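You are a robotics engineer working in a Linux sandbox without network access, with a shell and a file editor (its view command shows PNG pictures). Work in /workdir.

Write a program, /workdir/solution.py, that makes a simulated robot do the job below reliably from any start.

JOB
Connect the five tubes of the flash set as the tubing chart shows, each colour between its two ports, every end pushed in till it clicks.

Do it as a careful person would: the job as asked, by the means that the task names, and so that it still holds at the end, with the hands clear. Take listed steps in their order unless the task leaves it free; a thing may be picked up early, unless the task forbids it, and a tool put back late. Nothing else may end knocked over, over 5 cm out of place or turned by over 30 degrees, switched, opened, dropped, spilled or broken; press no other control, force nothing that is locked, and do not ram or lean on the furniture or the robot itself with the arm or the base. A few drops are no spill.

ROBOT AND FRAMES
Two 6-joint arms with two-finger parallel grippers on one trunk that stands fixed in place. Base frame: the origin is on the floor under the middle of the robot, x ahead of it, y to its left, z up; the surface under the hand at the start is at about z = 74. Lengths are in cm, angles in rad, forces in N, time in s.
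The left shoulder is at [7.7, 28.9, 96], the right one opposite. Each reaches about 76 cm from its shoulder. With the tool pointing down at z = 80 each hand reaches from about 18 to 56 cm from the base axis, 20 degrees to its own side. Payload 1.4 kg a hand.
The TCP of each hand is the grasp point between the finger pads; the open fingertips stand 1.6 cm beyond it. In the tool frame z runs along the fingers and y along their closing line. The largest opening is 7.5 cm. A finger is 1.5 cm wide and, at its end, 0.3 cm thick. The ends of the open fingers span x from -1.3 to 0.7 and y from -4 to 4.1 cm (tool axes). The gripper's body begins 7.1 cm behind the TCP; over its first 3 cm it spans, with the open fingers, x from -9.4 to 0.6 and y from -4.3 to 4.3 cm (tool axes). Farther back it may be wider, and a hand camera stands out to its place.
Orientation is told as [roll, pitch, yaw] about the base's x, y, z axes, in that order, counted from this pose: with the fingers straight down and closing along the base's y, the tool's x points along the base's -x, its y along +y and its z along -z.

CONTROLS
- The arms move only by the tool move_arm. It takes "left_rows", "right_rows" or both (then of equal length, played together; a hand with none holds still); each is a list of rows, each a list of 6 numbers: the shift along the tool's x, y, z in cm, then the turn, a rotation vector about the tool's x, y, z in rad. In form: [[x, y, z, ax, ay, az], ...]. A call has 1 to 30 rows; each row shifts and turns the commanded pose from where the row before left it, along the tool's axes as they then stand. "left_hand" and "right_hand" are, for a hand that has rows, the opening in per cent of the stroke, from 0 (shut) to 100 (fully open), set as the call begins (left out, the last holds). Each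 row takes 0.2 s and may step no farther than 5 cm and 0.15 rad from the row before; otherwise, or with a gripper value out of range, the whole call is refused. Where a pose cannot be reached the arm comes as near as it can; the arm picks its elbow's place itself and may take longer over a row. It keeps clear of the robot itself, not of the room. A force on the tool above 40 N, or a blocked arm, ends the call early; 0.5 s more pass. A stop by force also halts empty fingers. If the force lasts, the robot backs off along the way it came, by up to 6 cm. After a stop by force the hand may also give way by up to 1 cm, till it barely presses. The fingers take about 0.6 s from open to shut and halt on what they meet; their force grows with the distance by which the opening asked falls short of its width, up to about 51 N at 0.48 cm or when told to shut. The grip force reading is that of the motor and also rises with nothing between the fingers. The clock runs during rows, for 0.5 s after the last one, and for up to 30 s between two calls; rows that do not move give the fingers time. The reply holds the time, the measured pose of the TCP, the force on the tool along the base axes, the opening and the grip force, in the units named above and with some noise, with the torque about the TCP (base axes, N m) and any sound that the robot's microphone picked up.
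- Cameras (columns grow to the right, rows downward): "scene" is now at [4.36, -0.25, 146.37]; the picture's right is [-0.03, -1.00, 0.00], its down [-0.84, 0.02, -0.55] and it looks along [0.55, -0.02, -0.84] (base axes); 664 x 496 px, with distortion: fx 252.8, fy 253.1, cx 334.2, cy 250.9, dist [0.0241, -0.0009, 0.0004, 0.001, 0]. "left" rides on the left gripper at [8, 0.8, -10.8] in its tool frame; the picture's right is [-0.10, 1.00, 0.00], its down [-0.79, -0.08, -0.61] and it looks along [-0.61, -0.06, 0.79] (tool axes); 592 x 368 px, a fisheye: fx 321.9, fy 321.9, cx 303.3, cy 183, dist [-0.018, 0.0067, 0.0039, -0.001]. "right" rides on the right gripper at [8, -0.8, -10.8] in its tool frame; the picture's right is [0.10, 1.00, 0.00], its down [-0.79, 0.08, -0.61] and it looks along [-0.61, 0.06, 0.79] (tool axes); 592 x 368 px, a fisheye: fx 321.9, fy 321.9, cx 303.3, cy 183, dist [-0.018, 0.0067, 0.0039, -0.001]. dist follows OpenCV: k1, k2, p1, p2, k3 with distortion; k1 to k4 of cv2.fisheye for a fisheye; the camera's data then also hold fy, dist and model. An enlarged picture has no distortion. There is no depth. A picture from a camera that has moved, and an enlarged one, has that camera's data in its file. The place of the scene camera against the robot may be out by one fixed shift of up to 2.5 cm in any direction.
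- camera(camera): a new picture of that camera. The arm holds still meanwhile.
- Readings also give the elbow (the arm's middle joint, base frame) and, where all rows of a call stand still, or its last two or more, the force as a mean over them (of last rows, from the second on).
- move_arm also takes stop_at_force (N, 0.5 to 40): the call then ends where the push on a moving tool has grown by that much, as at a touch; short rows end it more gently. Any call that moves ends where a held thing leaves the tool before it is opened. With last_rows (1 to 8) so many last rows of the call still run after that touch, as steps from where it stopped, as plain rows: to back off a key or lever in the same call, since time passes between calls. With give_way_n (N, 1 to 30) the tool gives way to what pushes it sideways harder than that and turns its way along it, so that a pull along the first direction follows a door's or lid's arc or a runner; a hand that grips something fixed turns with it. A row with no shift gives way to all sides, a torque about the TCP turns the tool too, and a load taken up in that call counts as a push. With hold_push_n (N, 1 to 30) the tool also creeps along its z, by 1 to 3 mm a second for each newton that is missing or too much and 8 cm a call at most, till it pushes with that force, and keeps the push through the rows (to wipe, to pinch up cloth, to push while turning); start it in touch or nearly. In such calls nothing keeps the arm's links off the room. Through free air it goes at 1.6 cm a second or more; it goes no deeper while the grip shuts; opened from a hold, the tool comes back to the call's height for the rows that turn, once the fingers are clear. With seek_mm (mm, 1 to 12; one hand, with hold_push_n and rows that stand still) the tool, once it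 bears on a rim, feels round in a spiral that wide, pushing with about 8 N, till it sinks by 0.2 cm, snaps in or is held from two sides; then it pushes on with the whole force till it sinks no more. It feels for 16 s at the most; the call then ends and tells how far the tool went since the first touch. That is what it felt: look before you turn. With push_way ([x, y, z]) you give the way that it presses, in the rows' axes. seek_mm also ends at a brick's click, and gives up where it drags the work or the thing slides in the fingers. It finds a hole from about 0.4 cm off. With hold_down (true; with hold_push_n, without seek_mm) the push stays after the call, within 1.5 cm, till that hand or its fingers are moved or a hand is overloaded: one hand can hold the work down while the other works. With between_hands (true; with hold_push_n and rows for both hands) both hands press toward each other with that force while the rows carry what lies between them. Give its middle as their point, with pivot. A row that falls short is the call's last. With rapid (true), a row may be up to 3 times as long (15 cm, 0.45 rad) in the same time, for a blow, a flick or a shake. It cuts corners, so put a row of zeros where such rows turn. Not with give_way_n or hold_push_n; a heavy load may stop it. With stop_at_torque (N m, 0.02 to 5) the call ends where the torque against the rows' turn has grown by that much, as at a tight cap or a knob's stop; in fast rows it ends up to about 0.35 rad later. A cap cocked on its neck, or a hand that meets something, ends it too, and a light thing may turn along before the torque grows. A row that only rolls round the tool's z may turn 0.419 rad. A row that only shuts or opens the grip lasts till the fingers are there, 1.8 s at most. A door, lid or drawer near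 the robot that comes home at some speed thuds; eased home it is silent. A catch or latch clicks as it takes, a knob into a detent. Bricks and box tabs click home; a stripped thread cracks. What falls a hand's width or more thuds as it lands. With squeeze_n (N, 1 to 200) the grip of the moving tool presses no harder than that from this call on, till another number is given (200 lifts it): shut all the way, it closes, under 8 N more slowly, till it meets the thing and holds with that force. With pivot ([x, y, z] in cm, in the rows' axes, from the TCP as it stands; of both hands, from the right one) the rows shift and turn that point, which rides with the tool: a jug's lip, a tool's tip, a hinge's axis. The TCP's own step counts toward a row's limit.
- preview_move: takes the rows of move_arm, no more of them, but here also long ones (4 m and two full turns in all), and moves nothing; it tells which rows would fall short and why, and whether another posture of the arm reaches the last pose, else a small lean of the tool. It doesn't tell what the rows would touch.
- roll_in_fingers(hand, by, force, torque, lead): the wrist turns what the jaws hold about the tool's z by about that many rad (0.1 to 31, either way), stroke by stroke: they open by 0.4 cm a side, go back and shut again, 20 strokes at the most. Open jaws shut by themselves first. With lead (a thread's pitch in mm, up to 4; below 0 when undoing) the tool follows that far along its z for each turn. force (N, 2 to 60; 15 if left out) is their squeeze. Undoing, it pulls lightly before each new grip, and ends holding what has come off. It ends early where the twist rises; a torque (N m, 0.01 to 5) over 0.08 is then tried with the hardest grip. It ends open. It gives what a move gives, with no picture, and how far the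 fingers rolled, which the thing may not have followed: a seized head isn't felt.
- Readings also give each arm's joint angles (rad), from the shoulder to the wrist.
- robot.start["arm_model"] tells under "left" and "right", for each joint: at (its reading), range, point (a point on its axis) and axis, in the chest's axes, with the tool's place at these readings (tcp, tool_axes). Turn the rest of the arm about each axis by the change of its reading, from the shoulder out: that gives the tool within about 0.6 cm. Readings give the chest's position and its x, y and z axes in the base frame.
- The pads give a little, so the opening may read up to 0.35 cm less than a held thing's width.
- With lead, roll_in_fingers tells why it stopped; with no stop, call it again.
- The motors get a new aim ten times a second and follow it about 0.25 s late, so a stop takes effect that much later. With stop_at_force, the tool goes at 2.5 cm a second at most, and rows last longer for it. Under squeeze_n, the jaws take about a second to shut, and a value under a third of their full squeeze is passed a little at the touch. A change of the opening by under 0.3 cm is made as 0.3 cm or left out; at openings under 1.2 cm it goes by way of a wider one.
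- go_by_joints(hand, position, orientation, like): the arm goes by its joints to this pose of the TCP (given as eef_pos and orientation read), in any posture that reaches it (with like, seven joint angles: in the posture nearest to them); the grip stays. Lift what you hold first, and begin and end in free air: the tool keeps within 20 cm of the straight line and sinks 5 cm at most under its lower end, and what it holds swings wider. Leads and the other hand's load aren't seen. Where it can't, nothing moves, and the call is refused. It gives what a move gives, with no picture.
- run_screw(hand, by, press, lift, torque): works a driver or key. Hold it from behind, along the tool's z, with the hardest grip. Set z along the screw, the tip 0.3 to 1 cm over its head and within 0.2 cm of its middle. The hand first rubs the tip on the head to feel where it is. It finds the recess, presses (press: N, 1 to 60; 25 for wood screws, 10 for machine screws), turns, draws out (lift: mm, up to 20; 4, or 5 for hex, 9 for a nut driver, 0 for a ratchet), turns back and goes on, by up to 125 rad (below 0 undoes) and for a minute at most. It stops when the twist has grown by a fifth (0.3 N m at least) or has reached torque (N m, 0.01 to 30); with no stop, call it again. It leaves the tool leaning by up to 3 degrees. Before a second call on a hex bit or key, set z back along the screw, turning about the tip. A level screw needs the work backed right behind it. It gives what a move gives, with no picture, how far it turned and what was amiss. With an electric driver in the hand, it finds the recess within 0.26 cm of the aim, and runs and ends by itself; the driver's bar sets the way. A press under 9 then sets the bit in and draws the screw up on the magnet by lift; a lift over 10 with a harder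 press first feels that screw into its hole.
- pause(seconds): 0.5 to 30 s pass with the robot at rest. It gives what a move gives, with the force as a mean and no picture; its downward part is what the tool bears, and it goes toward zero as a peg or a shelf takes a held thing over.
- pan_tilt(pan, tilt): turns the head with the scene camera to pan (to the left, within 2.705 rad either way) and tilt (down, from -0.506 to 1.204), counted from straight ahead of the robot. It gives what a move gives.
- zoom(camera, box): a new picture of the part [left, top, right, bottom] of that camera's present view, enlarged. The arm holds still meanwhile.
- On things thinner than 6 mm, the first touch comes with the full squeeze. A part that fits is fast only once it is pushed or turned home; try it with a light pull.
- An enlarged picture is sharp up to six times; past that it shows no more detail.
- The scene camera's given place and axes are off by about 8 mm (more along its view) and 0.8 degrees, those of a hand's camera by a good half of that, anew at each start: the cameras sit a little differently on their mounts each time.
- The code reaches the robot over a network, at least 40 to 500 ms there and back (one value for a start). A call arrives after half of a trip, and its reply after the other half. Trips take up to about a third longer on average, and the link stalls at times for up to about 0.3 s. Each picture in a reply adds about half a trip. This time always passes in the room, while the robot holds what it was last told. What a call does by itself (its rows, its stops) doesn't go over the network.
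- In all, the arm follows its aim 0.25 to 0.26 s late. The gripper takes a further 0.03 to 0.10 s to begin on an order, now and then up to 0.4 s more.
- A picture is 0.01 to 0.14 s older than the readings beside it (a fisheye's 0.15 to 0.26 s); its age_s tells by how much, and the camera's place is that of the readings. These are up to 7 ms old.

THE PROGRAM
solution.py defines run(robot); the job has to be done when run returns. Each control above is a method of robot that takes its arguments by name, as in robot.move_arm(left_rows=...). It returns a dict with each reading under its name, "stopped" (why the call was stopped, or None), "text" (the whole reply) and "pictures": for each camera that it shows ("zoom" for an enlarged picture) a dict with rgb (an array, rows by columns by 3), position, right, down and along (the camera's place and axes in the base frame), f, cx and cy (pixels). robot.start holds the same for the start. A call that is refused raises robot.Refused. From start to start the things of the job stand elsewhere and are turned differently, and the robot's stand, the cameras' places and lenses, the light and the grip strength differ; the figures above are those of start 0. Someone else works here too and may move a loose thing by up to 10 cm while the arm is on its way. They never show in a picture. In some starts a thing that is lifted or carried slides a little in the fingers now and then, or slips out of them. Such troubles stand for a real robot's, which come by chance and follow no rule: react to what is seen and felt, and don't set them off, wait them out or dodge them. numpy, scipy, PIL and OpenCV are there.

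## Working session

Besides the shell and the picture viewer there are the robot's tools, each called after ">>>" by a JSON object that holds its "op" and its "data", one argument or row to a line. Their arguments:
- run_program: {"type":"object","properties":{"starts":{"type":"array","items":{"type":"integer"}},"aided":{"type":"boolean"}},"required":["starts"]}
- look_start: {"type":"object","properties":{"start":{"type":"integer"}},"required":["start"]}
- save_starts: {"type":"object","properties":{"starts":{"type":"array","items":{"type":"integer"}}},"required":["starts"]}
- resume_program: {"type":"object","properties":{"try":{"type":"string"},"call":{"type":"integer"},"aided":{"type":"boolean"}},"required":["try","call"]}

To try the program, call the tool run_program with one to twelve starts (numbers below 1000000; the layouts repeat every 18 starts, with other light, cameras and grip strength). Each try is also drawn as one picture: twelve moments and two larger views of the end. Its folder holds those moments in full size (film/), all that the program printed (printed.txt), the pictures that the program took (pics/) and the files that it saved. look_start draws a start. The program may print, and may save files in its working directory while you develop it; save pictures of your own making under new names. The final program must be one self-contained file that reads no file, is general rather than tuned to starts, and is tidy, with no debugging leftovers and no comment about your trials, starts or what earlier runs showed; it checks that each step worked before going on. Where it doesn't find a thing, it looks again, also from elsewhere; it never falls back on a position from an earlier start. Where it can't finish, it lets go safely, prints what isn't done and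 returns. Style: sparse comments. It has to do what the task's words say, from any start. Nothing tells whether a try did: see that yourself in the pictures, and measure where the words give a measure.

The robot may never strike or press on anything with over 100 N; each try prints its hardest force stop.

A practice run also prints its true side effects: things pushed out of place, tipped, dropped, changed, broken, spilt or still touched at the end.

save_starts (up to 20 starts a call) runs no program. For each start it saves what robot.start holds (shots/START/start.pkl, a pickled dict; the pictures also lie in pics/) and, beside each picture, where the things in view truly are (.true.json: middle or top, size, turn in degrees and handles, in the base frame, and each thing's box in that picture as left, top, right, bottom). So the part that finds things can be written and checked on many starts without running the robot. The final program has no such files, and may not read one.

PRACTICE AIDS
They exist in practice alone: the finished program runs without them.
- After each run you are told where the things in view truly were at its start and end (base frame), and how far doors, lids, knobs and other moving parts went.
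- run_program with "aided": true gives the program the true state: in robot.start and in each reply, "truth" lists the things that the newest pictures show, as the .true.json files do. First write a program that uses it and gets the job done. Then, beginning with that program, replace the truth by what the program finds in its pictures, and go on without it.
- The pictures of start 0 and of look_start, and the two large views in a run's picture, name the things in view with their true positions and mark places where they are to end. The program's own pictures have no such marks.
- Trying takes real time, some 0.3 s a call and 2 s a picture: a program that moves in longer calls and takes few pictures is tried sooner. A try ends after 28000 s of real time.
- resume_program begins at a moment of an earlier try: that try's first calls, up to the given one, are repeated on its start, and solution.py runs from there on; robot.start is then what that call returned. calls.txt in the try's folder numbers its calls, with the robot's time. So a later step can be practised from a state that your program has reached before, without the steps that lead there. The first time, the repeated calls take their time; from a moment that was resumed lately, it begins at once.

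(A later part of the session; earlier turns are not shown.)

```bash
cd /workdir && cat core.py
```

```text
import cv2
import numpy as np
from scipy import ndimage
from scipy.optimize import least_squares
from scipy.spatial import cKDTree
from scipy.spatial.transform import Rotation

# Lengths are in cm. The set's frame: x into its front, y to the left from
# the port SOLVENTS A, z up from the bench.
PORTS = {"SOLVENTS A": 0.0, "SOLVENTS B": -5.6, "PUMP A": -12.8, "PUMP B": -18.3,
         "PUMP OUT": -23.8, "DETECTOR IN": -31.0, "DETECTOR OUT": -36.6,
         "COLUMN IN": -44.0, "COLUMN OUT": -49.6, "COLLECT IN": -57.8}
PORT_Y = np.array(list(PORTS.values()))
MODULES = [(3.2, -8.8), (-9.8, -26.8), (-27.8, -39.8), (-40.8, -52.8), (-53.8, -61.8)]
PORT_Z, RING, BAND, SET_TOP = 2.6, 0.835, (5.2, 6.6), 7.1
BENCH_Z, CLEAR = 74.0, 8.5

HANDS = ("left", "right")
JOINTS = [0, 1, 3, 4, 5, 6]
DOWN = np.diag([-1.0, 1.0, -1.0])
X, Y, Z = np.eye(3)
STROKE = 7.5
TIP = np.array([0.6, 0.0, 1.6])
TIP_HALF = 0.13
STILL = [0.0] * 6
STIFFNESS = 100 * np.array([200, 250, 250, 13.6, 11, 11])  # N cm per rad
PARKED = np.array([-1.1, 0.15, 1.6, 1.39, 1.57, 0.0])
ELBOW_LEAST, BODY_FRONT = 0.55, 20.5


def vec(*v):
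    return np.array(v, float)


def rot(v):
    return cv2.Rodrigues(np.asarray(v, float))[0]


def rotvec(R):
    return Rotation.from_matrix(R).as_rotvec()


def unit(v):
    return v / np.linalg.norm(v, axis=-1, keepdims=True)


def skew(v):
    return np.array([[0, -v[2], v[1]], [v[2], 0, -v[0]], [-v[1], v[0], 0]])


def wrap(a):
    return (a + np.pi) % (2 * np.pi) - np.pi


def stack(*parts):
    return np.stack(np.broadcast_arrays(*parts), -1).astype(float)


def flat(points):
    """Points seen from above, as x + i * y."""
    return points[..., 0] + 1j * points[..., 1]


def upright(spots, z):
    return stack(np.real(spots), np.imag(spots), z)


def towards(yaw):
    return np.exp(1j * yaw)


def heading(yaw):
    return stack(np.cos(yaw), np.sin(yaw), 0)


def attitude(yaw, tilt, lean=0.0):
    """Fingers down, swung forward by tilt, leaning about the heading, turned to yaw."""
    angles = stack(yaw, lean, -tilt)
    return Rotation.from_euler("ZXY", angles.reshape(-1, 3)).as_matrix().reshape(*angles.shape, 3) @ DOWN


class View:
    """A picture with its camera's pose (R, t) in some frame."""

    def __init__(self, pic):
        self.rgb = np.asarray(pic["rgb"])
        self.R = Rotation.from_matrix(np.array([pic["right"], pic["down"], pic["along"]]).T).as_matrix()
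        self.t = np.array(pic["position"], float)
        self.f = vec(pic["f"], pic.get("fy", pic["f"]))
        self.c = vec(pic["cx"], pic["cy"])
        self.model, self.dist = pic.get("model"), pic.get("dist")

    def at(self, R, t):
        other = object.__new__(View)
        other.__dict__.update(self.__dict__, R=R, t=t)
        return other

    def project(self, points):
        p = (np.asarray(points, float) - self.t) @ self.R
        k = self.dist
        if self.model == "fisheye":
            r = np.hypot(p[..., 0], p[..., 1]) + 1e-9
            a = np.arctan2(r, p[..., 2])
            scale = a * (1 + k[0] * a**2 + k[1] * a**4 + k[2] * a**6 + k[3] * a**8) / r
        else:
            scale = 1 / np.maximum(p[..., 2], 1e-3)
            if self.model:
                r2 = np.minimum((p[..., 0]**2 + p[..., 1]**2) * scale**2, 9)
                scale = scale * (1 + k[0] * r2 + k[1] * r2**2)
        return p[..., :2] * scale[..., None] * self.f + self.c

    def rays(self, uv):
        xy = (np.asarray(uv, float) - self.c) / self.f
        return unit(np.concatenate([xy, np.ones_like(xy[..., :1])], -1)) @ self.R.T

    def box(self, points):
        uv = self.project(points)
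        size = self.rgb.shape[1::-1]
        lo, hi = np.clip(uv.min(0), 0, size), np.clip(uv.max(0), 0, size)
        return [int(v) for v in (*lo, *np.ceil(hi))]

    def read(self, image, points):
        return sample(image, self.project(points))

    def brightness(self):
        return np.log(cv2.GaussianBlur(self.rgb[..., :2].astype(np.float32).mean(2), (0, 0), 0.8) + 12)


def sample(image, uv):
    uv = np.clip(uv, -9, 9999).astype(np.float32)
    return cv2.remap(image, uv[..., 0], uv[..., 1], cv2.INTER_LINEAR, borderValue=(np.nan,) * 4)


def peaks(score, size, least):
    return np.argwhere((score == cv2.dilate(score, np.ones((size, size)))) & (score > least))


# ---- the set's front as a landmark ----

def front_edges():
    points, normals = [], []
    for y in PORT_Y:
        for a in np.arange(20) * np.pi / 10:
            n = vec(0, np.cos(a), np.sin(a))
            if n[2] < 0.9:
                points.append(vec(0, y, PORT_Z) + RING * n)
                normals.append(n)
    for left, right in MODULES:
        for y in np.arange(left - 0.6, right + 0.5, -0.5):
            points += [vec(0, y, BAND[0]), vec(0, y, BAND[1])]
            normals += [-Z, Z]
    return np.array(points), np.array(normals)


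EDGE_POINTS, EDGE_NORMALS = front_edges()


def on_front(rays, R, t):
    d = rays @ R.T
    return t - d * (t[0] / d[:, 0])[:, None]


def find_rings(view, y_range, z_range, s=8):
    """Dark rings on the plane x = 0, as (y, z, score)."""
    ys, zs = np.arange(*y_range, 1 / s), np.arange(*z_range, 1 / s)
    y, z = np.meshgrid(ys, zs)
    face = view.read(view.brightness(), stack(0, y, z))
    seen = np.isfinite(face)
    dz, dy = np.mgrid[-12:13, -12:13] / s
    r = np.hypot(dy, dz)
    ring = np.clip((r - RING) * s + 0.5, 0, 1).astype(np.float32)
    mask = ((r < 1.35) & (r > 0.4) & (dz < 1.05)).astype(np.float32)
    score = cv2.matchTemplate(np.nan_to_num(face), ring, cv2.TM_CCOEFF_NORMED, mask=mask)
    score = np.nan_to_num(score, posinf=0, neginf=0)
    score[(cv2.erode(seen.astype(np.uint8), np.ones((21, 21)))[12:-12, 12:-12] == 0) | (score > 1)] = 0
    i, j = peaks(score, 9, 0.7).T
    return np.c_[ys[j + 12], zs[i + 12], score[i, j]]


def match_rings(rings, reach):
    """Pairs (port, ring) of the row of ports that fits the rings best."""
    best, pairs = 0, np.zeros((0, 2), int)
    scale, slope = [a.ravel() for a in np.meshgrid(np.arange(0.88, 1.125, 0.01), np.arange(-0.12, 0.125, 0.015))]
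    for ring in rings:
        for y in PORT_Y:
            shift = np.linalg.norm(ring[:2] - [y, PORT_Z])
            if shift > reach:
                continue
            row = ring[:2] + np.stack([np.outer(scale, PORT_Y - y), np.outer(slope, PORT_Y - y)], -1)
            dist = np.linalg.norm(row[:, :, None] - rings[:, :2], axis=-1)
            near, which = dist.min(2), dist.argmin(2)
            value = (rings[which, 2] * np.clip(1 - near / 0.6, 0, 1)).sum(1) - 0.3 * shift / reach
            k = value.argmax()
            if value[k] > best:
                best, pairs = value[k], np.c_[np.arange(len(PORT_Y)), which[k]][near[k] < 0.6]
    return pairs


def pose_from_rings(view, rings, pairs, spread):
    rays = (np.c_[np.zeros(len(pairs)), rings[pairs[:, 1], :2]] - view.t) @ view.R
    ports = np.c_[PORT_Y[pairs[:, 0]], np.full(len(pairs), PORT_Z)]

    def misfit(x):
        hit = on_front(rays, rot(x[3:]) @ view.R, view.t + x[:3])
        return np.r_[(hit[:, 1:] - ports).ravel() / 0.08, x / np.repeat(spread, 3)]

    x = least_squares(misfit, np.zeros(6)).x
    return view.at(rot(x[3:]) @ view.R, view.t + x[:3])


def fit_front(views, prior, spread, ranges=(0.5, 0.3, 0.15, 0.1)):
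    """Camera pose from the edges of rings and bands in views that share it.

    Gives R, t, the information that the edges hold, and how many of them fit."""
    R, t = views[0].R, views[0].t
    images = [v.brightness() for v in views]
    for reach in ranges:
        steps = np.linspace(-reach - 0.06, reach + 0.06, 41)
        step = steps[1] - steps[0]
        w = max(1, round(0.06 / step))
        found = []
        for view, image in zip(views, images):
            profile = view.at(R, t).read(image, EDGE_POINTS[:, None] + steps[:, None] * EDGE_NORMALS[:, None])
            rise = np.nan_to_num(profile[:, 2 * w:] - profile[:, :-2 * w])
            i, j = np.arange(len(rise)), rise.argmax(1)
            good = (rise[i, j] > 0.12) & (j > 0) & (j < rise.shape[1] - 1) & np.isfinite(profile).all(1)
            j = np.clip(j, 1, rise.shape[1] - 2)
            a, b, c = rise[i, j - 1], rise[i, j], rise[i, j + 1]
            offset = steps[j + w] + step * 0.5 * (a - c) / np.minimum(a - 2 * b + c, -1e-6)
            found.append(np.c_[i, offset][good])
        index, offset = np.vstack(found).T
        if len(index) < 12:
            return R, t, np.zeros((6, 6)), 0
        points, normals = EDGE_POINTS[index.astype(int)], EDGE_NORMALS[index.astype(int)]
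        rays = (points + offset[:, None] * normals - t) @ R

        def miss(x):
            return ((on_front(rays, rot(x[3:]) @ R, t + x[:3]) - points) * normals).sum(1)

        def misfit(x):
            e = miss(x) / (reach / 3)
            away = np.r_[t + x[:3] - prior.t, rotvec(rot(x[3:]) @ R @ prior.R.T)]
            return np.r_[np.sign(e) * np.sqrt(np.log1p(e * e)), away / np.repeat(spread, 3)]

        x = least_squares(misfit, np.zeros(6)).x
        fits = np.abs(miss(x)) < 0.04
        slope = np.array([(miss(x + d) - miss(x))[fits] / 1e-4 for d in 1e-4 * np.eye(6)])
        R, t = rot(x[3:]) @ R, t + x[:3]
    return R, t, slope @ slope.T / 0.04**2, int(fits.sum())


def sight_front(view, reach, spread):
    """fit_front for one view whose pose may be out by reach at the front."""
    fits = [(view.R, view.t, np.zeros((6, 6)), 0)]
    for nearer in np.linspace(-0.8, 0.8, 1 + 2 * int(reach / 2)) * reach:
        guess = view.at(view.R, view.t + nearer * X)
        rings = find_rings(guess, (-68, 10), (-7, 12))
        pairs = match_rings(rings, reach)
        if len(pairs) > 1:
            fits.append(fit_front([pose_from_rings(guess, rings, pairs, spread)], view, spread))
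    return max(fits, key=lambda fit: fit[3])


def find_fingertips(views, gap):
    """Shift of the hand camera on its mount, from views given in the tool's frame."""
    view = views[0]
    backlit = np.sort([v.rgb.astype(np.float32).max(2) for v in views], 0)[-2]
    rays, tips = [], []
    for side in (-1, 1):
        tip = TIP + side * (gap / 2 + TIP_HALF) * Y
        half = 1.5 * view.f[0] / np.linalg.norm(tip - view.t)
        steps = np.arange(-half, half, 0.25)
        uv = view.project(tip) + np.stack(np.meshgrid(steps, steps), -1)
        patch = sample(backlit, uv)
        dark, bright = np.percentile(patch, [3, 60])
        labels, _ = ndimage.label(ndimage.binary_opening(patch < dark + 0.4 * (bright - dark), iterations=2))
        finger = labels == np.bincount(labels[labels > 0]).argmax()
        point = uv[finger]
        rays.append(view.rays(point[point[:, 1] < point[:, 1].min() + half * 0.05].mean(0)))
        tips.append(tip)
    across = [np.eye(3) - np.outer(r, r) for r in rays]
    return np.linalg.solve(sum(across), sum(a @ p for a, p in zip(across, tips))) - view.t


# ---- arms ----

class Chain:
    """Kinematics of one arm in the base frame."""

    def __init__(self, start, hand):
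        model, chest = start["arm_model"][hand], np.array(start["chest position"])
        self.at = np.array(model["at"])[JOINTS]
        self.low, self.high = np.array(model["range"])[JOINTS].T
        self.low[2] = ELBOW_LEAST
        self.points = np.array(model["point"])[JOINTS] + chest
        self.axes = unit(np.array(model["axis"])[JOINTS])
        self.tcp = np.array(model["tcp"]) + chest
        self.tool = Rotation.from_matrix(np.array(model["tool_axes"]).T).as_matrix()
        self.bearing = np.arctan2(-self.axes[1, 0], self.axes[1, 1])
        wrist = self.points[5] + self.axes[5] * ((self.points[4] - self.points[5]) @ self.axes[5])
        self.wrist = (wrist - self.tcp) @ self.tool
        self.links = [self.in_plane(v, self.bearing) for v in np.diff([*self.points[:4], wrist], axis=0)]
        self.senses = np.sign([self.axes[0, 2], 1, 1, 1, self.axes[4] @ heading(self.bearing),
                               self.axes[5] @ self.tool[:, 2]])

    def forward(self, q):
        R, t = np.eye(3), np.zeros(3)
        points, axes = np.empty((6, 3)), np.empty((6, 3))
        for i in range(6):
            points[i], axes[i] = R @ self.points[i] + t, R @ self.axes[i]
            R = R @ rot(self.axes[i] * (q[i] - self.at[i]))
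            t = points[i] - R @ self.points[i]
        return R @ self.tcp + t, R @ self.tool, points, axes

    @staticmethod
    def in_plane(v, bearing):
        """A vector as reach + i * height, in the upright plane of the arm."""
        return (v * heading(bearing)).sum(-1) + 1j * v[..., 2]

    def inverse(self, p, R):
        """The joint angles for poses, with the elbow up; it is straight for a pose too far away."""
        wrist, along = p + R @ self.wrist - self.points[0], R[..., 2]
        bearing = np.arctan2(wrist[..., 1], wrist[..., 0])
        shoulder, upper, fore, link = self.links
        pitch = np.angle(link / self.in_plane(along, bearing))
        span = self.in_plane(wrist, bearing) - shoulder - link * towards(-pitch)
        rise = np.arccos(np.clip((abs(upper)**2 + abs(span)**2 - abs(fore)**2) / (2 * abs(upper * span)), -1, 1))
        elbow = abs(upper) * towards(np.angle(span) + rise)
        first, second = np.angle(upper / elbow), np.angle(fore / (span - elbow))
        across = heading(bearing + np.pi / 2)
        hinge = (np.cross(along, across)[..., None] * R).sum(-2)
        roll = np.angle(flat(heading(self.bearing) @ self.tool) / flat(hinge))
        swivel = np.arcsin((along * across).sum(-1)) - np.arcsin(self.tool[:, 2] @ heading(self.bearing + np.pi / 2))
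        change = stack(bearing - self.bearing, first, second - first, pitch - second, swivel, roll)
        return wrap(self.at + self.senses * change)

    def weight(self, q):
        """Rough gravity torques (N m), by which the joints sag."""
        _, R, points, axes = self.forward(q)
        centres = [points[1], points[1:3].mean(0), points[2:4].mean(0), points[4], points[5], points[5] + 3 * R[:, 2]]
        moments = vec(0, 1.2, 1.0, 0.35, 0.35, 0.6)[:, None] * 0.0981
        return np.array([np.cross((moments * (centres - points[i]))[i:].sum(0), -Z) @ axes[i] for i in range(6)])


class Calibration:
    """Where the set stands, and how each arm's true pose differs from its readings.

    x: the set's origin and yaw; then for each hand its joints' offsets, their sag
    under load, and a small shift and turn of the hand itself."""

    ARM_SPREAD = np.r_[[0.02, 0.02, 0.02, 0.04, 0.03, 0.03], [1e-5, 0.002, 0.002, 0.012, 0.012, 1e-5],
                       [0.1] * 3, [0.006] * 3]

    def __init__(self, chains, origin, yaw):
        self.chains, self.sightings = chains, []
        self.prior = np.r_[origin[:2], BENCH_Z, yaw, np.zeros(36)]
        self.spread = np.r_[2.5, 2.5, 0.4, 0.015, self.ARM_SPREAD, self.ARM_SPREAD]
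        self.x = self.prior.copy()

    @staticmethod
    def part(hand):
        return slice(4, 22) if hand == "left" else slice(22, 40)

    def true_pose(self, hand, p, R, q):
        """The hand's pose in the set's frame, from its readings."""
        chain, x = self.chains[hand], self.x[self.part(hand)]
        p0, R0 = chain.forward(q)[:2]
        p1, R1 = chain.forward(q + x[:6] + x[6:12] * chain.weight(q))[:2]
        p, R = p1 + R1 @ R0.T @ (p - p0), R1 @ R0.T @ R
        back = rot(-self.x[3] * Z)
        return back @ (p + R @ x[12:15] - self.x[:3]), back @ R @ rot(x[15:])

    def sightings_of(self, hand):
        return [sighting for sighting in self.sightings if sighting[0] == hand]

    def in_base(self, p, R):
        turn = rot(self.x[3] * Z)
        return p @ turn.T + self.x[:3], turn @ R

    def add(self, hand, reading, mount, R, t, information):
        loose = np.diag(np.repeat([0.07, 0.003], 3)**2)
        weight = information @ np.linalg.inv(np.eye(6) + loose @ information)
        self.sightings.append((hand, reading, mount, R, t, weight))
        for _ in range(3):
            normal, pull = np.diag(self.spread**-2), (self.prior - self.x) / self.spread**2
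            for sighting in self.sightings:
                error, jac, weight = self.linearise(*sighting)
                trust = 1 / max(1, np.sqrt(abs(error @ weight @ error)) / 5)
                normal += trust * jac.T @ weight @ jac
                pull += trust * jac.T @ weight @ error
            self.x += np.linalg.solve(normal, pull)

    def linearise(self, hand, reading, mount, R, t, weight):
        p, turned = self.true_pose(hand, *reading)
        camera = p + turned @ mount[1]
        back = rot(-self.x[3] * Z)
        _, _, points, axes = self.chains[hand].forward(reading[2])
        points, axes = (points - self.x[:3]) @ back.T, axes @ back.T
        joints = np.vstack([np.cross(axes, camera - points).T, axes.T])
        jac = np.zeros((6, 40))
        jac[:3, :3], jac[:, 3] = -back, -np.r_[np.cross(Z, camera), Z]
        jac[:, self.part(hand)] = np.c_[joints, joints * self.chains[hand].weight(reading[2]),
                                        np.vstack([turned, np.zeros((3, 3))]),
                                        np.vstack([skew(p - camera) @ turned, turned])]
        return np.r_[t - camera, rotvec(R @ (turned @ mount[0]).T)], jac, weight


def rows_between(p0, R0, p1, R1, step, turn):
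    spin = rotvec(R0.T @ R1)
    n = int(max(1, np.ceil(np.linalg.norm(p1 - p0) / step), np.ceil(np.linalg.norm(spin) / turn)))
    return [np.r_[(R0 @ rot(spin * i / n)).T @ (p1 - p0) / n, spin / n].tolist() for i in range(n)]


def frame(pose):
    """The TCP's place and axes for a pose: the fingertips' x, y, z, then yaw, tilt, lean."""
    R = attitude(pose[..., 3], pose[..., 4], pose[..., 5])
    return pose[..., :3] - R @ TIP, R


def raised(pose, z):
    return np.where(np.arange(6) == 2, z, pose)


class Halted(Exception):
    """A step did not go as planned."""


class Arm:
    def __init__(self, rig, hand):
        self.rig, self.hand = rig, hand
        self.side = 1 if hand == "left" else -1
        self.chain = Chain(rig.state, hand)
        self.aim = self.reading()[:2]
        self.goal, self.shut = None, False
        self.fisheye = self.in_tool(rig.state["pictures"][hand])
        self.shift = np.zeros(3)

    def sense(self, name):
        return np.array(self.rig.state[f"{self.hand}_{name}"], float)

    def reading(self):
        R = Rotation.from_euler("xyz", self.sense("orientation")).as_matrix() @ DOWN
        return self.sense("eef_pos"), R, self.sense("joint angles")[JOINTS]

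    def frame(self):
        return self.rig.calibration.true_pose(self.hand, *self.reading())

    def pose(self):
        p, R = self.frame()
        back, lean, yaw = Rotation.from_matrix(R @ DOWN).as_euler("yxz")
        return np.r_[p + R @ TIP, yaw, -back, lean]

    def tip(self):
        return self.pose()[:3]

    def in_tool(self, picture):
        view, (p, R, _) = View(picture), self.reading()
        return view.at(R.T @ view.R, R.T @ (view.t - p))

    def mount(self):
        return self.fisheye.R, self.fisheye.t + self.shift

    def look(self, box):
        """An enlarged picture, with its camera in the hand's frame."""
        return View(self.rig.zoom(self.hand, box)).at(*self.mount())

    def look_at(self, point, half):
        corners = point + half * (np.array([[-1, -1, 0], [-1, 1, 0], [1, -1, 0], [1, 1, 0]]) @ self.fisheye.R.T)
        return self.look(self.fisheye.at(*self.mount()).box(corners))

    def in_set(self, view):
        p, R = self.frame()
        return view.at(R @ view.R, p + R @ view.t)

    def reaches(self, pose, margin=0.07):
        calibration = self.rig.calibration
        p, R = calibration.in_base(*frame(pose))
        q = self.chain.inverse(p, R) - calibration.x[calibration.part(self.hand)][:6]
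        return ((np.minimum(q - self.chain.low, self.chain.high - q).min(-1) > margin)
                & ((p + R @ self.fisheye.t)[..., 0] > BODY_FRONT))

    def solve(self, pose):
        """The reading at which the hand truly has this pose."""
        calibration = self.rig.calibration
        p, R = want_p, want_R = calibration.in_base(*frame(pose))
        for _ in range(3):
            got_p, got_R = calibration.in_base(*calibration.true_pose(self.hand, p, R, self.chain.inverse(p, R)))
            p, R = p + want_p - got_p, want_R @ got_R.T @ R
        return p, R

    def play(self, rows, gap=None, **options):
        if gap is not None:
            options[f"{self.hand}_hand"], self.shut = float(np.clip(100 * gap / STROKE, 0, 100)), gap == 0
        for i in range(0, len(rows), 30):
            reply = self.rig.call("move_arm", **{f"{self.hand}_rows": rows[i:i + 30]}, **options)
            trouble = reply["stopped"] or next((key for key in reply if "out of reach" in key), None)
            if trouble:
                self.aim = self.reading()[:2]
                self.goal = None if self.goal is None else self.pose()
                raise Halted(trouble)

    def drive(self, aims, step=4.0, turn=0.13, rest=0, **options):
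        """Through poses given as readings."""
        rows = []
        for aim in aims:
            rows += rows_between(*self.aim, *aim, step, turn)
            self.aim = aim
        self.play(rows + [STILL] * rest, **options)

    def move(self, *poses, **options):
        """Through true poses of the set's frame."""
        aims = []
        for pose in poses:
            legs = 1 + int(np.abs(pose - self.goal)[3:].max() / 0.6)
            aims += [self.solve(between) for between in np.linspace(self.goal, pose, legs + 1)[1:]]
            self.goal = pose
        self.drive(aims, **options)

    def swing(self, end):
        """Aims that lead to these joint angles: the arm draws in high, turns, and reaches out again."""
        start = self.chain.inverse(*self.aim)
        drawn = [np.r_[q[0], PARKED[1:3], np.clip(q[1:4].sum() - PARKED[1:3].sum(), 1.0, 1.4), q[4:]]
                 for q in (start, end)]
        aims = []
        for a, b in zip([start, *drawn], [*drawn, end]):
            steps = int(max(np.abs(b - a).max(), np.abs(b - a)[[0, 4, 5]].sum() / 1.2) / 0.12 + 0.9)
            aims += [self.chain.forward(q)[:2] for q in np.linspace(a, b, steps + 1)[1:]]
        return aims

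    def reach_out(self, pose, gap):
        above = self.solve(raised(pose, max(pose[2], CLEAR)))
        self.goal = pose
        self.drive([*self.swing(self.chain.inverse(*above)), self.solve(pose)], 4.9, 0.148, rest=2, gap=gap)

    def park(self):
        if self.goal is not None and self.tip()[2] < CLEAR:
            self.move(np.r_[self.tip()[:2], CLEAR, self.goal[3:]], step=2.5)
        self.drive(self.swing(PARKED), 4.9, 0.148, rest=1)
        self.goal = None

    def nudge(self, shift, turn=np.eye(3), **options):
        """A small step from the present aim, along the set's axes."""
        axes = rot(self.rig.calibration.x[3] * Z)
        self.drive([(self.aim[0] + axes @ shift, axes @ turn @ axes.T @ self.aim[1])], **options)

    def settle(self, within=0.07, tries=3):
        """Works off what the soft joints leave undone."""
        p, R = frame(self.goal)
        for _ in range(tries):
            here, turned = self.frame()
            if np.linalg.norm(p - here) < within and np.linalg.norm(rotvec(R @ turned.T)) < 0.02:
                break
            self.nudge(0.8 * np.clip(p - here, -1.5, 1.5), R @ turned.T, rest=1)
            if np.linalg.norm(self.sense("contact_force")) > 20:
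                raise Halted("the hand is caught on something")

    def touch_down(self):
        """Lowers the fingertips until they bear lightly on something; gives their height."""
        self.nudge((0.85 - self.tip()[2]) * Z, step=0.4, rest=2, stop_at_force=22)
        idle = min(self.sense("mean force")[2], 5)
        aside = 0.6 * (self.goal[:3] - self.tip()) * (1, 1, 0)
        for _ in range(8):
            height = self.tip()[2]
            self.nudge(aside - 0.22 * Z, rest=2)
            short, aside = 0.22 - (height - self.tip()[2]), 0 * aside
            if self.sense("mean force")[2] > idle + (2.5 if short > 0.11 else 8):
                break
        return self.tip()[2]

    def grip(self, gap):
        self.play([STILL] * 4, gap=gap)
        return float(self.sense("finger_gap"))

    def press(self, aim, point, force):
        """Aims past a pose by as much as the joints yield when that point of the tool exerts the force."""
        q = self.reading()[2]
        p, R, points, axes = self.chain.forward(q)
        bent_p, bent_R = self.chain.forward(q + np.cross(axes, p + R @ point - points) @ force / STIFFNESS)[:2]
        self.drive([(aim[0] + bent_p - p, bent_R @ R.T @ aim[1])], step=0.5, rest=2)


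class Rig:
    def __init__(self, robot):
        self.robot, self.state = robot, robot.start
        self.arms = [Arm(self, hand) for hand in HANDS]
        self.calibration = None
        self.sounds = []

    def call(self, name, **arguments):
        try:
            reply = getattr(self.robot, name)(**arguments)
        except self.robot.Refused as refusal:
            for arm in self.arms:
                arm.aim = arm.reading()[:2]
            raise Halted(f"{name} was refused: {refusal}") from refusal
        if "left_eef_pos" in reply:
            self.state = reply
        if reply.get("heard"):
            self.sounds.append(str(reply["heard"]))
        return reply

    def heard(self, *words):
        return any(word in sound for word in words for sound in self.sounds)

    def zoom(self, camera, box):
        return self.call("zoom", camera=camera, box=box)["pictures"]["zoom"]
```

```bash
cd /workdir && cat scene.py; cat dev.py; cat simall.sh; cat sim.py
```

```text
from core import *
from collections import Counter
from contextlib import suppress
from dataclasses import dataclass
from functools import partial
from scipy.sparse import coo_matrix, csgraph


def on_level(eye, points, z):
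    """Where the rays from the eye through the points meet the level z."""
    rays = points - eye
    return eye + rays * ((z - eye[2]) / rays[..., 2])[..., None]


def locate_set(views):
    """The set's origin and yaw in the base frame, and the camera's pose in the set's frame; None if it does not show."""
    guess = vec(50, 28, BENCH_Z)
    views = [v.at(v.R, v.t - guess) for v in views]
    rings = np.vstack([find_rings(v, (-90, 32), (-16, 20)) for v in views])
    spots = on_level(views[0].t, np.c_[0 * rings[:, 0], rings[:, :2]], PORT_Z)
    pairs = match_rings(np.c_[spots[:, 1], spots[:, 0] + PORT_Z, rings[:, 2]], 30)
    if len(pairs) < 7:
        return None
    along, origin = np.polyfit(PORT_Y[pairs[:, 0]], spots[pairs[:, 1]], 1)
    yaw = np.arctan2(-along[0], along[1])
    origin = origin - PORT_Z * Z
    back = rot(-yaw * Z)
    prior = views[0].at(back @ views[0].R, back @ (views[0].t - origin))
    hits = on_front((spots - views[0].t) @ views[0].R, prior.R, prior.t)
    rough = pose_from_rings(prior, hits[:, 1:], pairs, (1.5, 0.015))
    R, t, _, count = fit_front([v.at(rough.R, rough.t) for v in views], prior, (1.5, 0.015))
    return (guess + views[0].t - back.T @ t, yaw, R, t) if count > 60 else None


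def climb(score, start, spread, rounds=7, count=150):
    """Cross-entropy search for the highest score near start."""
    random = np.random.default_rng(0)
    best, scatter = np.array(start, float), np.diag(np.square(spread))
    for _ in range(rounds):
        trials = np.vstack([best, random.multivariate_normal(best, scatter, count)])
        values = score(trials)
        elite = trials[np.argsort(-values)[:count // 8]]
        best, scatter = elite[:5].mean(0), 0.7 * np.cov(elite.T) + 0.3 * scatter
    return best, score(best[None])[0]


CHART = {"red": ("SOLVENTS A", "PUMP A"), "blue": ("SOLVENTS B", "PUMP B"), "black": ("DETECTOR OUT", "COLLECT IN"),
         "yellow": ("PUMP OUT", "COLUMN IN"), "green": ("DETECTOR IN", "COLUMN OUT")}
LENGTHS = {"red": 32, "blue": 32, "green": 38, "yellow": 39.5, "black": 40.5}
PROUD = 0.11
HUES = {"red": 0.57, "yellow": 1.43, "green": 2.9, "blue": -2.04}
RADIUS, BODY, NOSE, BOOT = 0.65, 1.3, 2.2, 2.3  # of a plug, from its middle


def grid(*axes):
    return np.stack(np.meshgrid(*axes, indexing="ij"), -1).reshape(-1, len(axes))


def ramp(value, low, high):
    return np.clip((value - low) / (high - low), 0, 1)


def plug_outline():
    """Spots on a plug's outline as (along, across, bulge of an end face), their normals and weights."""
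    parts = []
    for side in (-1, 1):
        out = vec(0, side, 0)
        parts += [(vec(u, 0.7 * side, 0), out, 1.0) for u in np.linspace(-1.1, 1.1, 7)]
        parts += [(vec(u, r * side, 0), out, 0.7) for u, r in ((-1.9, 0.37), (-2.2, 0.31), (-2.7, 0.25), (-3.2, 0.25))]
        parts += [(vec(u, 0.25 * side, 0), out, -0.7) for u in (2.7, 3.2)]
        parts += [(vec(BODY, v * side, np.sqrt(0.49 - v * v)), X, 1.0) for v in (0.15, 0.36, 0.52)]
        parts += [(vec(-BODY, v * side, -np.sqrt(0.49 - v * v)), -X, 1.0) for v in (0.56,)]
    points, normals, weights = map(np.array, zip(*parts))
    return points, normals, weights / weights[weights > 0].sum()


OUTLINE, OUTLINE_NORMALS, OUTLINE_WEIGHTS = plug_outline()
INSIDE = grid(np.linspace(-1.1, 1.1, 6), [-0.45, -0.15, 0.15, 0.45], [0])


def spaced(line, step):
    """Evenly spaced spots along a line, about a step apart."""
    run = np.r_[0, np.abs(np.diff(line)).cumsum()]
    return np.interp(np.linspace(0, run[-1], max(2, round(run[-1] / step) + 1)), run, line)


@dataclass
class Plug:
    centre: complex
    yaw: float
    score: float = 1.0

    def at(self, ahead):
        return self.centre + ahead * towards(self.yaw)


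@dataclass
class Tube:
    colour: str
    spots: np.ndarray  # 0.5 cm apart, from the middle of one plug to that of the other
    ends: list  # each a loose Plug, the name of a port, or None where the end does not show
    covers: list  # (spot, colour) wherever another tube lies over this one

    def turned(self):
        return Tube(self.colour, self.spots[::-1], self.ends[::-1], self.covers)

    def from_loose_ends(self):
        return [tube for tube in (self, self.turned()) if not isinstance(tube.ends[0], str)]

    @property
    def anchored(self):
        return any(isinstance(end, str) for end in self.ends)

    def outline(self):
        body = flat(grid(np.linspace(-1.0, NOSE, 8), [-0.4, 0.4]))
        return np.concatenate([spaced(self.spots, 0.25), *[end.at(body) for end in self.ends if isinstance(end, Plug)]])


class Plan:
    """The bench from above: for each colour, how surely each spot shows it."""

    SCALE = 10

    def __init__(self, views, low, high):
        self.eye, self.low = views[0].t, np.array(low, float)
        self.x, self.y = np.meshgrid(*[np.arange(a, b, 1 / self.SCALE) for a, b in zip(low, high)], indexing="ij")
        points = np.stack([self.x, self.y, np.full_like(self.x, RADIUS)], -1)
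        layers = np.array([v.read(v.rgb.astype(np.float32), points) for v in views])
        seen = np.isfinite(layers).sum(0)
        light = np.log(np.nan_to_num(layers).sum(0) / np.maximum(seen, 1) + 10).astype(np.float32)
        seen = seen[..., 0] > 0
        ahead = seen & (self.x < -0.5)
        light -= np.median(light[ahead if ahead.any() else seen], 0)
        plain = seen & (np.ptp(light, axis=-1) < 0.15) & (np.abs(light).max(-1) < 0.5)
        self.plain = plain
        light[~seen] = 0
        ground = np.where((plain & ahead)[..., None], light, np.nan)[::4, ::4]
        blank = np.isnan(ground[..., 0])
        ground = ground[tuple(ndimage.distance_transform_edt(blank, return_indices=True)[1])]
        ground = ndimage.median_filter(np.nan_to_num(ground), (11, 11, 1))
        light -= cv2.resize(ground, light.shape[1::-1])
        a, b = light[..., 0] - light[..., 1], light[..., :2].mean(-1) - light[..., 2]
        hue, chroma = np.arctan2(b, a), np.hypot(a, b)
        self.shows = {c: ramp(chroma, 0.15, 0.45) * ramp(np.abs(wrap(hue - h)), 0.5, 0.3) for c, h in HUES.items()}
        self.shows["black"] = ramp(light.max(-1), -0.06, -0.26) * ramp(chroma, 0.3, 0.15)
        self.ink = dict(self.shows, black=-1.5 * np.minimum(light.max(-1), 0))
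        disc = cv2.getStructuringElement(cv2.MORPH_ELLIPSE, (11, 11))
        self.solid = dict(self.shows, black=cv2.morphologyEx(self.shows["black"], cv2.MORPH_CLOSE, disc))
        near = cv2.dilate(np.max([self.shows[c] for c in HUES], 0), np.ones((5, 5)))
        sure = dict(self.shows, black=ramp(self.ink["black"], 0.7, 1.0) * (1 - near))
        self.others = {c: np.max([sure[o] for o in sure if o != c], 0) for c in sure}
        dark = ramp(self.ink["black"], 0.35, 0.8)
        self.tubes = dict({c: self.shows[c] * (1 - dark) for c in HUES}, black=dark)

    def bench_edges(self):
        """The x of the bench's near edge and the y of its right one."""
        rows, columns = self.plain[:, np.abs(self.y[0] + 30) < 30], self.plain[np.abs(self.x[:, 0] + 8) < 7]
        return self.low + vec(*[np.cumsum(share - 0.4).argmin() + 1 for share in (rows.mean(1), columns.mean(0))]) / self.SCALE

    def read(self, image, points):
        cells = (points[..., :2] - self.low) * self.SCALE
        return np.nan_to_num(sample(image, cells[..., ::-1].reshape(-1, cells.shape[-2], 2))).reshape(cells.shape[:-1])

    def likeness(self, colour, poses, z=RADIUS):
        """How much each (x, y, yaw) looks like a level plug of this colour."""
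        centre = np.c_[poses[:, :2], np.full(len(poses), z)]
        axis = np.c_[np.cos(poses[:, 2]), np.sin(poses[:, 2]), 0 * poses[:, 2]]
        sight = unit(centre - self.eye)
        across = unit(np.cross(axis, sight))
        end_on = (axis * sight).sum(1)[:, None]
        bulge = (axis - end_on * sight) * np.abs(end_on) / np.sqrt(1 - end_on**2)
        frame = np.stack([axis, across, bulge], 1)

        def at(image, spots):
            return self.read(image, on_level(self.eye, centre[:, None] + spots @ frame, RADIUS))

        step, ink = 0.14 * OUTLINE_NORMALS, self.ink[colour]
        edges = np.tanh(2 * np.maximum(at(ink, OUTLINE - step) - at(ink, OUTLINE + step), 0))
        return 0.75 * edges @ OUTLINE_WEIGHTS + 0.25 * at(self.solid[colour], INSIDE).mean(1)

    def plugs(self, colour, allowed):
        """The likeliest plugs of a colour that have their middle on an allowed spot."""
        thick = (cv2.GaussianBlur(self.solid[colour], (0, 0), 0.4 * self.SCALE) > 0.6) & allowed
        spots = self.low + np.argwhere(thick[::2, ::2]) * 2 / self.SCALE
        if not len(spots):
            return []
        yaws = np.arange(32) * np.pi / 16
        scores = np.array([self.likeness(colour, np.c_[spots, np.full(len(spots), yaw)]) for yaw in yaws])
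        best, found = scores.max(0), []
        while best.max() > 0.4 and len(found) < 6:
            k = best.argmax()
            pose, score = climb(lambda p: self.likeness(colour, p), [*spots[k], yaws[scores[:, k].argmax()]],
                                (0.15, 0.15, 0.1), 4, 100)
            found.append(Plug(flat(pose), wrap(pose[2]), score))
            offset = (spots - spots[k]) @ rot(pose[2] * Z)[:2, :2]
            best[(np.abs(offset) < (3.0, 1.0)).all(1)] = 0
        return sorted(found, key=lambda p: -p.score)

    def trace(self, colour, allowed, start=None, end=None):
        """Spots 0.5 cm apart along a tube from start, up to end or as far as it shows."""
        own = (cv2.GaussianBlur(self.tubes[colour], (0, 0), 0.12 * self.SCALE) * allowed)[::2, ::2].ravel()
        cost = 1 / (0.02 + own**2 + 0.12 * self.others[colour][::2, ::2].ravel())
        spots = (self.x + 1j * self.y)[::2, ::2].ravel()
        cell = np.arange(len(own)).reshape(self.x[::2, ::2].shape)
        a = np.r_[cell[:-1, :-1], cell[:-1, :-1], cell[:-1, :-1], cell[1:, :-1]].ravel()
        b = np.r_[cell[1:, :-1], cell[:-1, 1:], cell[1:, 1:], cell[:-1, 1:]].ravel()
        graph = coo_matrix(((cost[a] + cost[b]) / 2 * np.abs(spots[a] - spots[b]), (a, b)), (len(own),) * 2)
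        first = own.argmax() if start is None else np.abs(spots - start).argmin()
        total, before = csgraph.dijkstra(graph, False, first, return_predecessors=True)
        path = [np.argmax(np.where((own > 0.6) & (total < 150), total, -1)) if end is None else np.abs(spots - end).argmin()]
        while before[path[-1]] >= 0:
            path.append(before[path[-1]])
        if len(path) < 15 or end is None and own[path[0]] < 0.6:
            return spots[:0]
        return spaced(ndimage.gaussian_filter1d(spots[path[::-1]], 1.5, mode="nearest"), 0.5)


class Layout:
    """Which ports are filled, how the tubes run, and which lies over which."""

    def __init__(self, plan, edges, believed):
        beside = ((plan.y > MODULES[0][0] + 0.6) & (plan.y < 26)) | (plan.y < MODULES[-1][1] - 0.6)
        self.bench = (plan.x > edges[0]) & (plan.y > edges[1]) & ((plan.x < -0.4) | beside)
        self.plan, self.filled, self.tubes, self.lines = plan, {}, [], {}
        for colour, ports in CHART.items():
            for port in ports:
                self.inspect(colour, port, 0.45 if port in believed else 0.75)
            self.follow(colour)
        for tube in self.tubes:
            tube.covers += self.covers(tube)

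    def inspect(self, colour, port, least):
        """Notes a plug in this port, with how far it stands out from being home."""
        (x, y, yaw), score = climb(partial(self.plan.likeness, colour, z=PORT_Z), [-BODY - 0.1, PORTS[port], 0],
                                   (0.35, 0.1, 0.05), 6, 200)
        out = 0.06 - BODY - x
        if score > least and -0.4 < out < 1.1 and abs(y - PORTS[port]) < 0.45 and abs(yaw) < 0.35:
            self.filled[port] = out if score > 0.7 else 0.0

    def follow(self, colour):
        plan, allowed, length = self.plan, self.bench.copy(), LENGTHS[colour] - 2 * BOOT
        ends, boots = [port for port in CHART[colour] if port in self.filled], []
        for port in ends:
            middle, boot = flat(on_level(plan.eye, stack([-BODY, -BODY - BOOT], PORTS[port], PORT_Z), RADIUS))
            allowed &= np.abs(plan.x + 1j * plan.y - middle) > 2.0
            boots.append(boot)
        for plug in plan.plugs(colour, allowed) if len(ends) < 2 else []:
            if len(ends) == 2 or plug.score < 0.6:
                break
            boot = plug.at(-BOOT)
            if plug.score > 0.8 or not ends or abs(len(plan.trace(colour, self.bench, boots[0], boot)) / 2 - length) < 4:
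                ends.append(plug)
                boots.append(boot)
        line = plan.trace(colour, self.bench, *(boots or plan.trace(colour, self.bench)[-1:]))
        line = line if len(ends) == 2 else line[:int(2 * length)]
        if len(line) < 6:
            return
        ends += [None] * (2 - len(ends))
        height, middles, run = 0.25, [], np.arange(len(line)) / 2
        for end, part, far in zip(ends, (line, line[::-1]), (run, run[::-1])):
            if isinstance(end, str):
                height = height + (PORT_Z - 0.25) * np.cos(ramp(far, 0, 11) * np.pi / 2)**2
                middles.append(complex(-BODY, PORTS[end]))
            else:
                height = height + (RADIUS - 0.25) * ramp(far, 4, 0)
                middles.append(end.centre if end else part[0] + BOOT * towards(np.angle(part[0] - part[3])))
        spots = np.r_[middles[0], flat(on_level(plan.eye, upright(line, RADIUS), height)), middles[1]]
        self.lines[colour] = line
        self.tubes.append(Tube(colour, spaced(spots, 0.5), ends, []))

    def covers(self, tube):
        noses = [[end.at(NOSE)] if isinstance(end, Plug) else [] for end in tube.ends]
        line = spaced(np.r_[noses[0], self.lines[tube.colour], noses[1]], 0.125)
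        shows = {colour: self.plan.read(self.plan.tubes[colour], upright(line, 0)) for colour in self.lines}
        for colour, other in self.lines.items():
            near = np.abs(line[:, None] - other).min(1) < 2.5
            labels, count = ndimage.label(ndimage.binary_closing(
                near & (shows[tube.colour] < 0.35) & (shows[colour] > 0.6), np.ones(7)))
            yield from ((line[labels == k + 1].mean(), colour) for k in range(count))

    def undone(self):
        return [port for port in PORTS if self.filled.get(port, np.inf) > PROUD]


def plug_edges():
    """Spots on the edges that a plug shows from behind, their directions, and the normals of the faces there."""
    a = np.arange(7) * np.pi / 3
    corner = np.c_[0 * a, np.sin(a), np.cos(a)]
    face = unit(corner[:-1] + corner[1:])
    edges = []
    for k in range(6):
        for s in np.linspace(0.1, 0.9, 5):
            spot, way = (1 - s) * corner[k] + s * corner[k + 1], corner[k + 1] - corner[k]
            edges += [(0.75 * spot + 1.18 * X, way, face[k], face[k]), (0.75 * spot - 1.18 * X, way, face[k], -X),
                      (0.66 * spot - BODY * X, way, -X, -X)]
        edges += [(0.75 * corner[k] + u * X, X, face[k - 1], face[k]) for u in (-0.7, 0, 0.7)]
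    for b in np.linspace(-1.9, 1.9, 12):
        out = vec(0, np.sin(b), np.cos(b))
        edges += [(r * out - u * X, np.cross(X, out), -X, -X) for u, r in ((BODY, 0.45), (2.22, 0.3))]
    return [np.array(part) for part in zip(*edges)]


EDGES = plug_edges()


def edge_strengths(view, blurs):
    light = cv2.GaussianBlur(np.log(view.rgb.astype(np.float32) + 12), (0, 0), 1.3)
    gx, gy = cv2.Sobel(light, -1, 1, 0), cv2.Sobel(light, -1, 0, 1)
    tensor = np.dstack([(gx * gx).sum(2), (gx * gy).sum(2), (gy * gy).sum(2)])
    power = tensor[..., :1] + tensor[..., 2:]
    return [cv2.GaussianBlur(tensor / (power + 4 * np.median(power) + 1e-6), (0, 0), blur) for blur in blurs]


def fit_held(view, centre, axes):
    """The middle and the axis of a plug seen from close behind, near the given pose, and how well they fit."""
    points, ways, *faces = EDGES
    rear = centre - BODY * axes[:, 0]
    shifts = np.array([unit(rear - view.t), axes[:, 1], axes[:, 2]])

    def place(x):
        R = axes @ Rotation.from_euler("xyz", x[:, 3:]).as_matrix()
        return rear + x[:, :3] @ shifts + BODY * R[:, :, 0], R

    def score(image, x):
        middle, R = place(x)
        spots = middle[:, None] + points @ R.transpose(0, 2, 1)
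        uv = view.project(spots)
        dx, dy = unit(view.project(spots + 0.01 * ways @ R.transpose(0, 2, 1)) - uv).transpose(2, 0, 1)
        xx, xy, yy = np.nan_to_num(sample(image, uv)).transpose(2, 0, 1)
        along = ((xx - yy) * (dy * dy - dx * dx) - 4 * xy * dx * dy) / (xx + yy + 0.5)
        eye = (view.t - middle)[:, None] @ R - points
        return (along * (np.maximum(*[(eye * face).sum(-1) for face in faces]) > 0)).sum(1) / 100

    coarse, medium, fine = [partial(score, image) for image in edge_strengths(view, (9, 4, 1.8))]
    spread, fits = vec(0.4, 0.05, 0.22, 0.2, 0.08, 0.03), []
    outline = climb(coarse, np.zeros(6), spread, 6, 300)[0]
    for pitch in np.linspace(-0.2, 0.25, 6):
        x = climb(medium, np.r_[outline[:4], pitch, 0], spread * (1, 0.5, 0.3, 0.3, 0.4, 0.5), 5, 120)[0]
        fits.append(climb(fine, x, 0.15 * spread, 5, 100))
    x, value = max(fits, key=lambda fit: fit[1])
    middle, R = place(x[None])
    return middle[0], R[0, :, 0], value
import os,pickle,time,sys
from job import *
np.set_printoptions(precision=2,suppress=True,linewidth=220)
class Rec:
    """wraps the robot: keeps pictures with the readings beside them, and all calls"""
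    def __init__(s,robot):
        s.r=robot;s.start=robot.start;s.Refused=robot.Refused;s.n=0;s.last=robot.start;s.job=None
        os.makedirs('k',exist_ok=True);s.log=open('calls.pkl','wb')
        pickle.dump(robot.start,open('start.pkl','wb'))
    def __getattr__(s,name):
        def f(**k):
            r=getattr(s.r,name)(**k);s.n+=1
            if 'left_eef_pos' in r: s.last=r
            fr=sys._getframe();names=[];info={}
            while fr:
                if fr.f_code.co_filename.endswith('job.py'):
                    names.append(fr.f_code.co_name)
                    st=fr.f_locals.get('step')
                    if isinstance(st,Step): info.setdefault('step',{a:(b.hand if a=='arm' else b) for a,b in vars(st).items()})
                fr=fr.f_back
            read={a:b for a,b in s.last.items() if a not in('pictures','text','truth')}
            j=s.job;cal=j.rig.calibration if j else None
            pickle.dump(dict(n=s.n,name=name,fn=names,read=read,aims=[a.aim for a in j.rig.arms] if j else None,x=cal.x.copy() if cal else None),s.log);s.log.flush()
            for key,p in r.get('pictures',{}).items():
                d=dict(p);d['read']=read;d['truth']=r.get('truth');d['info']=info
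                d['rgb']=cv2.imencode('.jpg',p['rgb'][...,::-1],[1,97,cv2.IMWRITE_JPEG_SAMPLING_FACTOR,cv2.IMWRITE_JPEG_SAMPLING_FACTOR_444])[1]
                if cal and j.planner:
                    d['x']=cal.x.copy();d['filled']=set(j.filled);d['scene_pose']=j.scene_pose;d['edges']=j.planner.edges;d['tries']=dict(j.planner.tries)
                    for a in j.rig.arms:
                        if a.hand==k.get('camera'): d['mount']=a.mount();d['frame']=a.frame()
                pickle.dump(d,open(f"k/{s.n:04d}_{k.get('camera')}_{[n for n in names if n!='overview'][0]}.pkl",'wb'))
            return r
        return f
def run(robot):
    if 'left' not in robot.start.get('pictures',{}):
        robot.start['pictures']={c:robot.camera(camera=c)['pictures'][c] for c in('scene','left','right')}
        if 'arm_model' not in robot.start: robot.start['arm_model']=pickle.load(open('/workdir/runs/016_start17/start.pkl','rb'))['arm_model']
    robot=Rec(robot);robot.job=Job(robot);robot.job.run()
export OMP_NUM_THREADS=1 OPENBLAS_NUM_THREADS=1; (python sim.py 0 1 2 3 4 5 6 7 8 > tmp/a.txt 2>&1 & python sim.py 9 10 11 12 13 14 15 16 17 > tmp/b.txt 2>&1; wait); cat tmp/a.txt tmp/b.txt
"""closed loop of the planner on the rod model: sim.py layouts..."""
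import sys,pickle,time,json,glob,io,contextlib
from plan import *
from show import mont
np.set_printoptions(precision=2,suppress=True,linewidth=200)
COL=dict(red=(255,0,0),blue=(0,90,255),green=(0,170,0),yellow=(255,220,0),black=(0,0,0))
def px(P): P=np.atleast_1d(P);return np.c_[(32-P.imag)*4.7,(3-P.real)*4.7].round().astype(np.int32)
class L: pass
def res(P,n=LINKS+1):
    s=np.r_[0,np.abs(np.diff(P)).cumsum()];return np.interp(np.linspace(0,s[-1],n),s,P)
def crossings(A,B):
    a,b,c,d=A[:-1,None],A[1:,None],B[None,:-1],B[None,1:]
    cr=lambda u,v:(u.conj()*v).imag
    den=cr(b-a,d-c)+1e-12;t=cr(c-a,d-c)/den;u=cr(c-a,b-a)/den
    k=(t>=0)&(t<1)&(u>=0)&(u<1);return (a+t*(b-a))[k]
class World:
    def __init__(s,start,rng):
        s.rng=rng;s.S,s.cross,s.st,s.origin=pickle.load(open('tmp/layouts.pkl','rb'))[start]
        s.ports={c:[None,None] for c in s.S}
    def layout(s):
        l=L();l.filled={p:0.0 for v in s.ports.values() for p in v if p};l.tubes=[]
        for c,P in s.S.items():
            ends=[s.ports[c][0] or Plug(P[0],np.angle(P[0]-P[1]),0.9),s.ports[c][1] or Plug(P[-1],np.angle(P[-1]-P[-2]),0.9)]
            l.tubes.append(Tube(c,spaced(P,0.5),ends,[(p,top) for p,top,low in s.cross if low==c]))
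        return l
    def follow(s,c,course):
        for P in course:
            new=[x for x in s.cross if c not in x[1:]]
            for o,B in s.S.items():
                if o==c: continue
                old=[x for x in s.cross if set(x[1:])=={c,o}]
                for p in crossings(P,B):
                    m=min(old,key=lambda x:abs(x[0]-p),default=None)
                    new.append((p,*m[1:]) if m and abs(m[0]-p)<4 else (p,c,o))
            s.cross=new
        s.S[c]=course[-1]
    def do(s,st):
        c=st.colour;P=s.S[c];g=flat(st.path[0]);anch=any(s.ports[c])
        at=lambda P:np.interp(max(st.behind,0),np.r_[0,np.abs(np.diff(P)).cumsum()],P)
        if (s.ports[c][0] or abs(at(P[::-1])-g)<abs(at(P)-g)) and not s.ports[c][1]: P=P[::-1];s.ports[c]=s.ports[c][::-1]
        path=st.path.copy()
        if st.kind=='rake': path[:,0]+=at(P).real-path[0,0]
        if st.kind=='connect': path=np.vstack([path,port_pose(st.port,2),port_pose(st.port)])
        path=np.array([np.interp(np.linspace(0,len(path)-1,40),np.arange(len(path)),w) for w in path.T]).T
        C=drag(P[None],max(st.behind,0),path[None],anch)
        if st.kind!='connect': C[-1]=released(C[-1],anch)
        C=C[:,0]
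        if not anch:
            ang=np.unwrap(np.angle(np.diff(C[-1])))+ndimage.gaussian_filter1d(s.rng.normal(0,0.2,LINKS),3)*ramp(np.arange(LINKS),1,6)*min(1,abs(C[-1,-1]-C[0,-1])/8+0.3)
            C[-1]=C[-1,0]+np.r_[0,(np.abs(np.diff(C[-1]))*towards(ang)).cumsum()]
        inset=(C.imag<3.2)&(C.imag>-61.8);C=np.where(inset,np.minimum(C.real,-0.7)+1j*C.imag,C)
        s.follow(c,C)
        if st.kind=='connect': s.ports[c][0]=st.port
        return C
    def draw(s,st=None):
        im=np.full((115,530,3),170,np.uint8);cv2.rectangle(im,tuple(px(3+3.2j)[0]),tuple(px(0-61.8j)[0]),(230,230,230),-1);cv2.polylines(im,[px(np.array([-18.8+32j,-18.8-74.2j,3-74.2j]))],False,(90,60,30),1)
        for c,P in s.S.items():
            cv2.polylines(im,[px(P)],False,COL[c],1,cv2.LINE_AA)
            for a,b in(P[:2],P[:-3:-1]): u=(a-b)/abs(a-b);cv2.polylines(im,[px(np.array([a+1.3*u,a-1.3*u]))],False,COL[c],4)
        for p,top,low in s.cross: cv2.circle(im,tuple(px(p)[0]),2,COL[top],-1)
        if st: cv2.polylines(im,[px(flat(st.path))],False,(255,0,255),1,cv2.LINE_AA);cv2.circle(im,tuple(px(flat(st.path[0]))[0]),4,(255,0,255),1)
        return im
def explain(pl,st):
    if st.kind!='move': return ''
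    o=Options(pl,next(t for t in pl.layout.tubes if t.colour==st.colour));e=next(e for e in o.ends if e.ports[0]==st.port)
    b=np.array([st.behind]);P=st.path[None];C=drag(e.shape[None],b,P,o.anchored);C[-1]=released(C[-1],o.anchored)
    return f"crowd{o.crowding(flat(P[:,0]),np.array([st.yaw]),b)[0]:.0f} haz{o.hazard(C,P)[0]:.0f} snag{o.snagging(e.shape[None],b,*flat(P[:,[0,-1]]).T)[0]:.0f} out{o.outlook(C[-1],e.ports,o.anchored)[0]:.0f} was{o.outlook(e.shape[None],e.ports,o.anchored)[0]:.0f}"
def play(start,seed=0,stop=40):
    w=World(start,np.random.default_rng(seed))
    class R: start=w.st
    rig=Rig(R);rig.calibration=Calibration({a.hand:a.chain for a in rig.arms},w.origin,0.0)
    pl=Planner(rig.arms,(-18.8,-74.2));pl.random=np.random.default_rng(seed);ims=[];names=[];log=[];t0=time.time();worst=9
    for n in range(min(40,stop)):
        pl.layout=w.layout()
        if len(pl.layout.filled)==10: break
        with contextlib.redirect_stdout(io.StringIO()) as f: st=pl.choose()
        if st is None: log.append('NONE');break
        cost=float(f.getvalue().split()[-1].split('-')[0])
        ims.append(w.draw(st));names.append(f"{start} {st.arm.hand[0]} {st.kind[:4]} b{st.behind:.0f} z{st.path[3,2]:.0f} c{cost:.0f} "+explain(pl,st))
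        C=w.do(st);m=pl.inside(C[1:,[0,-1]]).min();worst=min(worst,m);u=pl.urgency
        log.append(f"{st.colour[:1] if st.colour!='black' else 'k'}{dict(connect='C',move='m' if st.behind<BODY else 't',rake='r')[st.kind]}"+(f"{cost:.0f}" if cost>9 else '')+(f"!{m:.1f}" if m<2.5 else ''))
    ims.append(w.draw());names.append('end')
    print(start,n,f"{time.time()-t0:.0f}s",f"{worst:.1f}",' '.join(log),flush=True)
    return ims,names
if __name__=='__main__':
    I=[];Nn=[]
    for a in sys.argv[1:]:
        a=[int(v) for v in a.split(':')];i,n=play(*a[:2],*a[3:4]);k=slice(*a[2:]) if a[2:] else slice(None);I+=i[k];Nn+=n[k]
    if len(I)<70: mont(I,cols=3,names=Nn)
```

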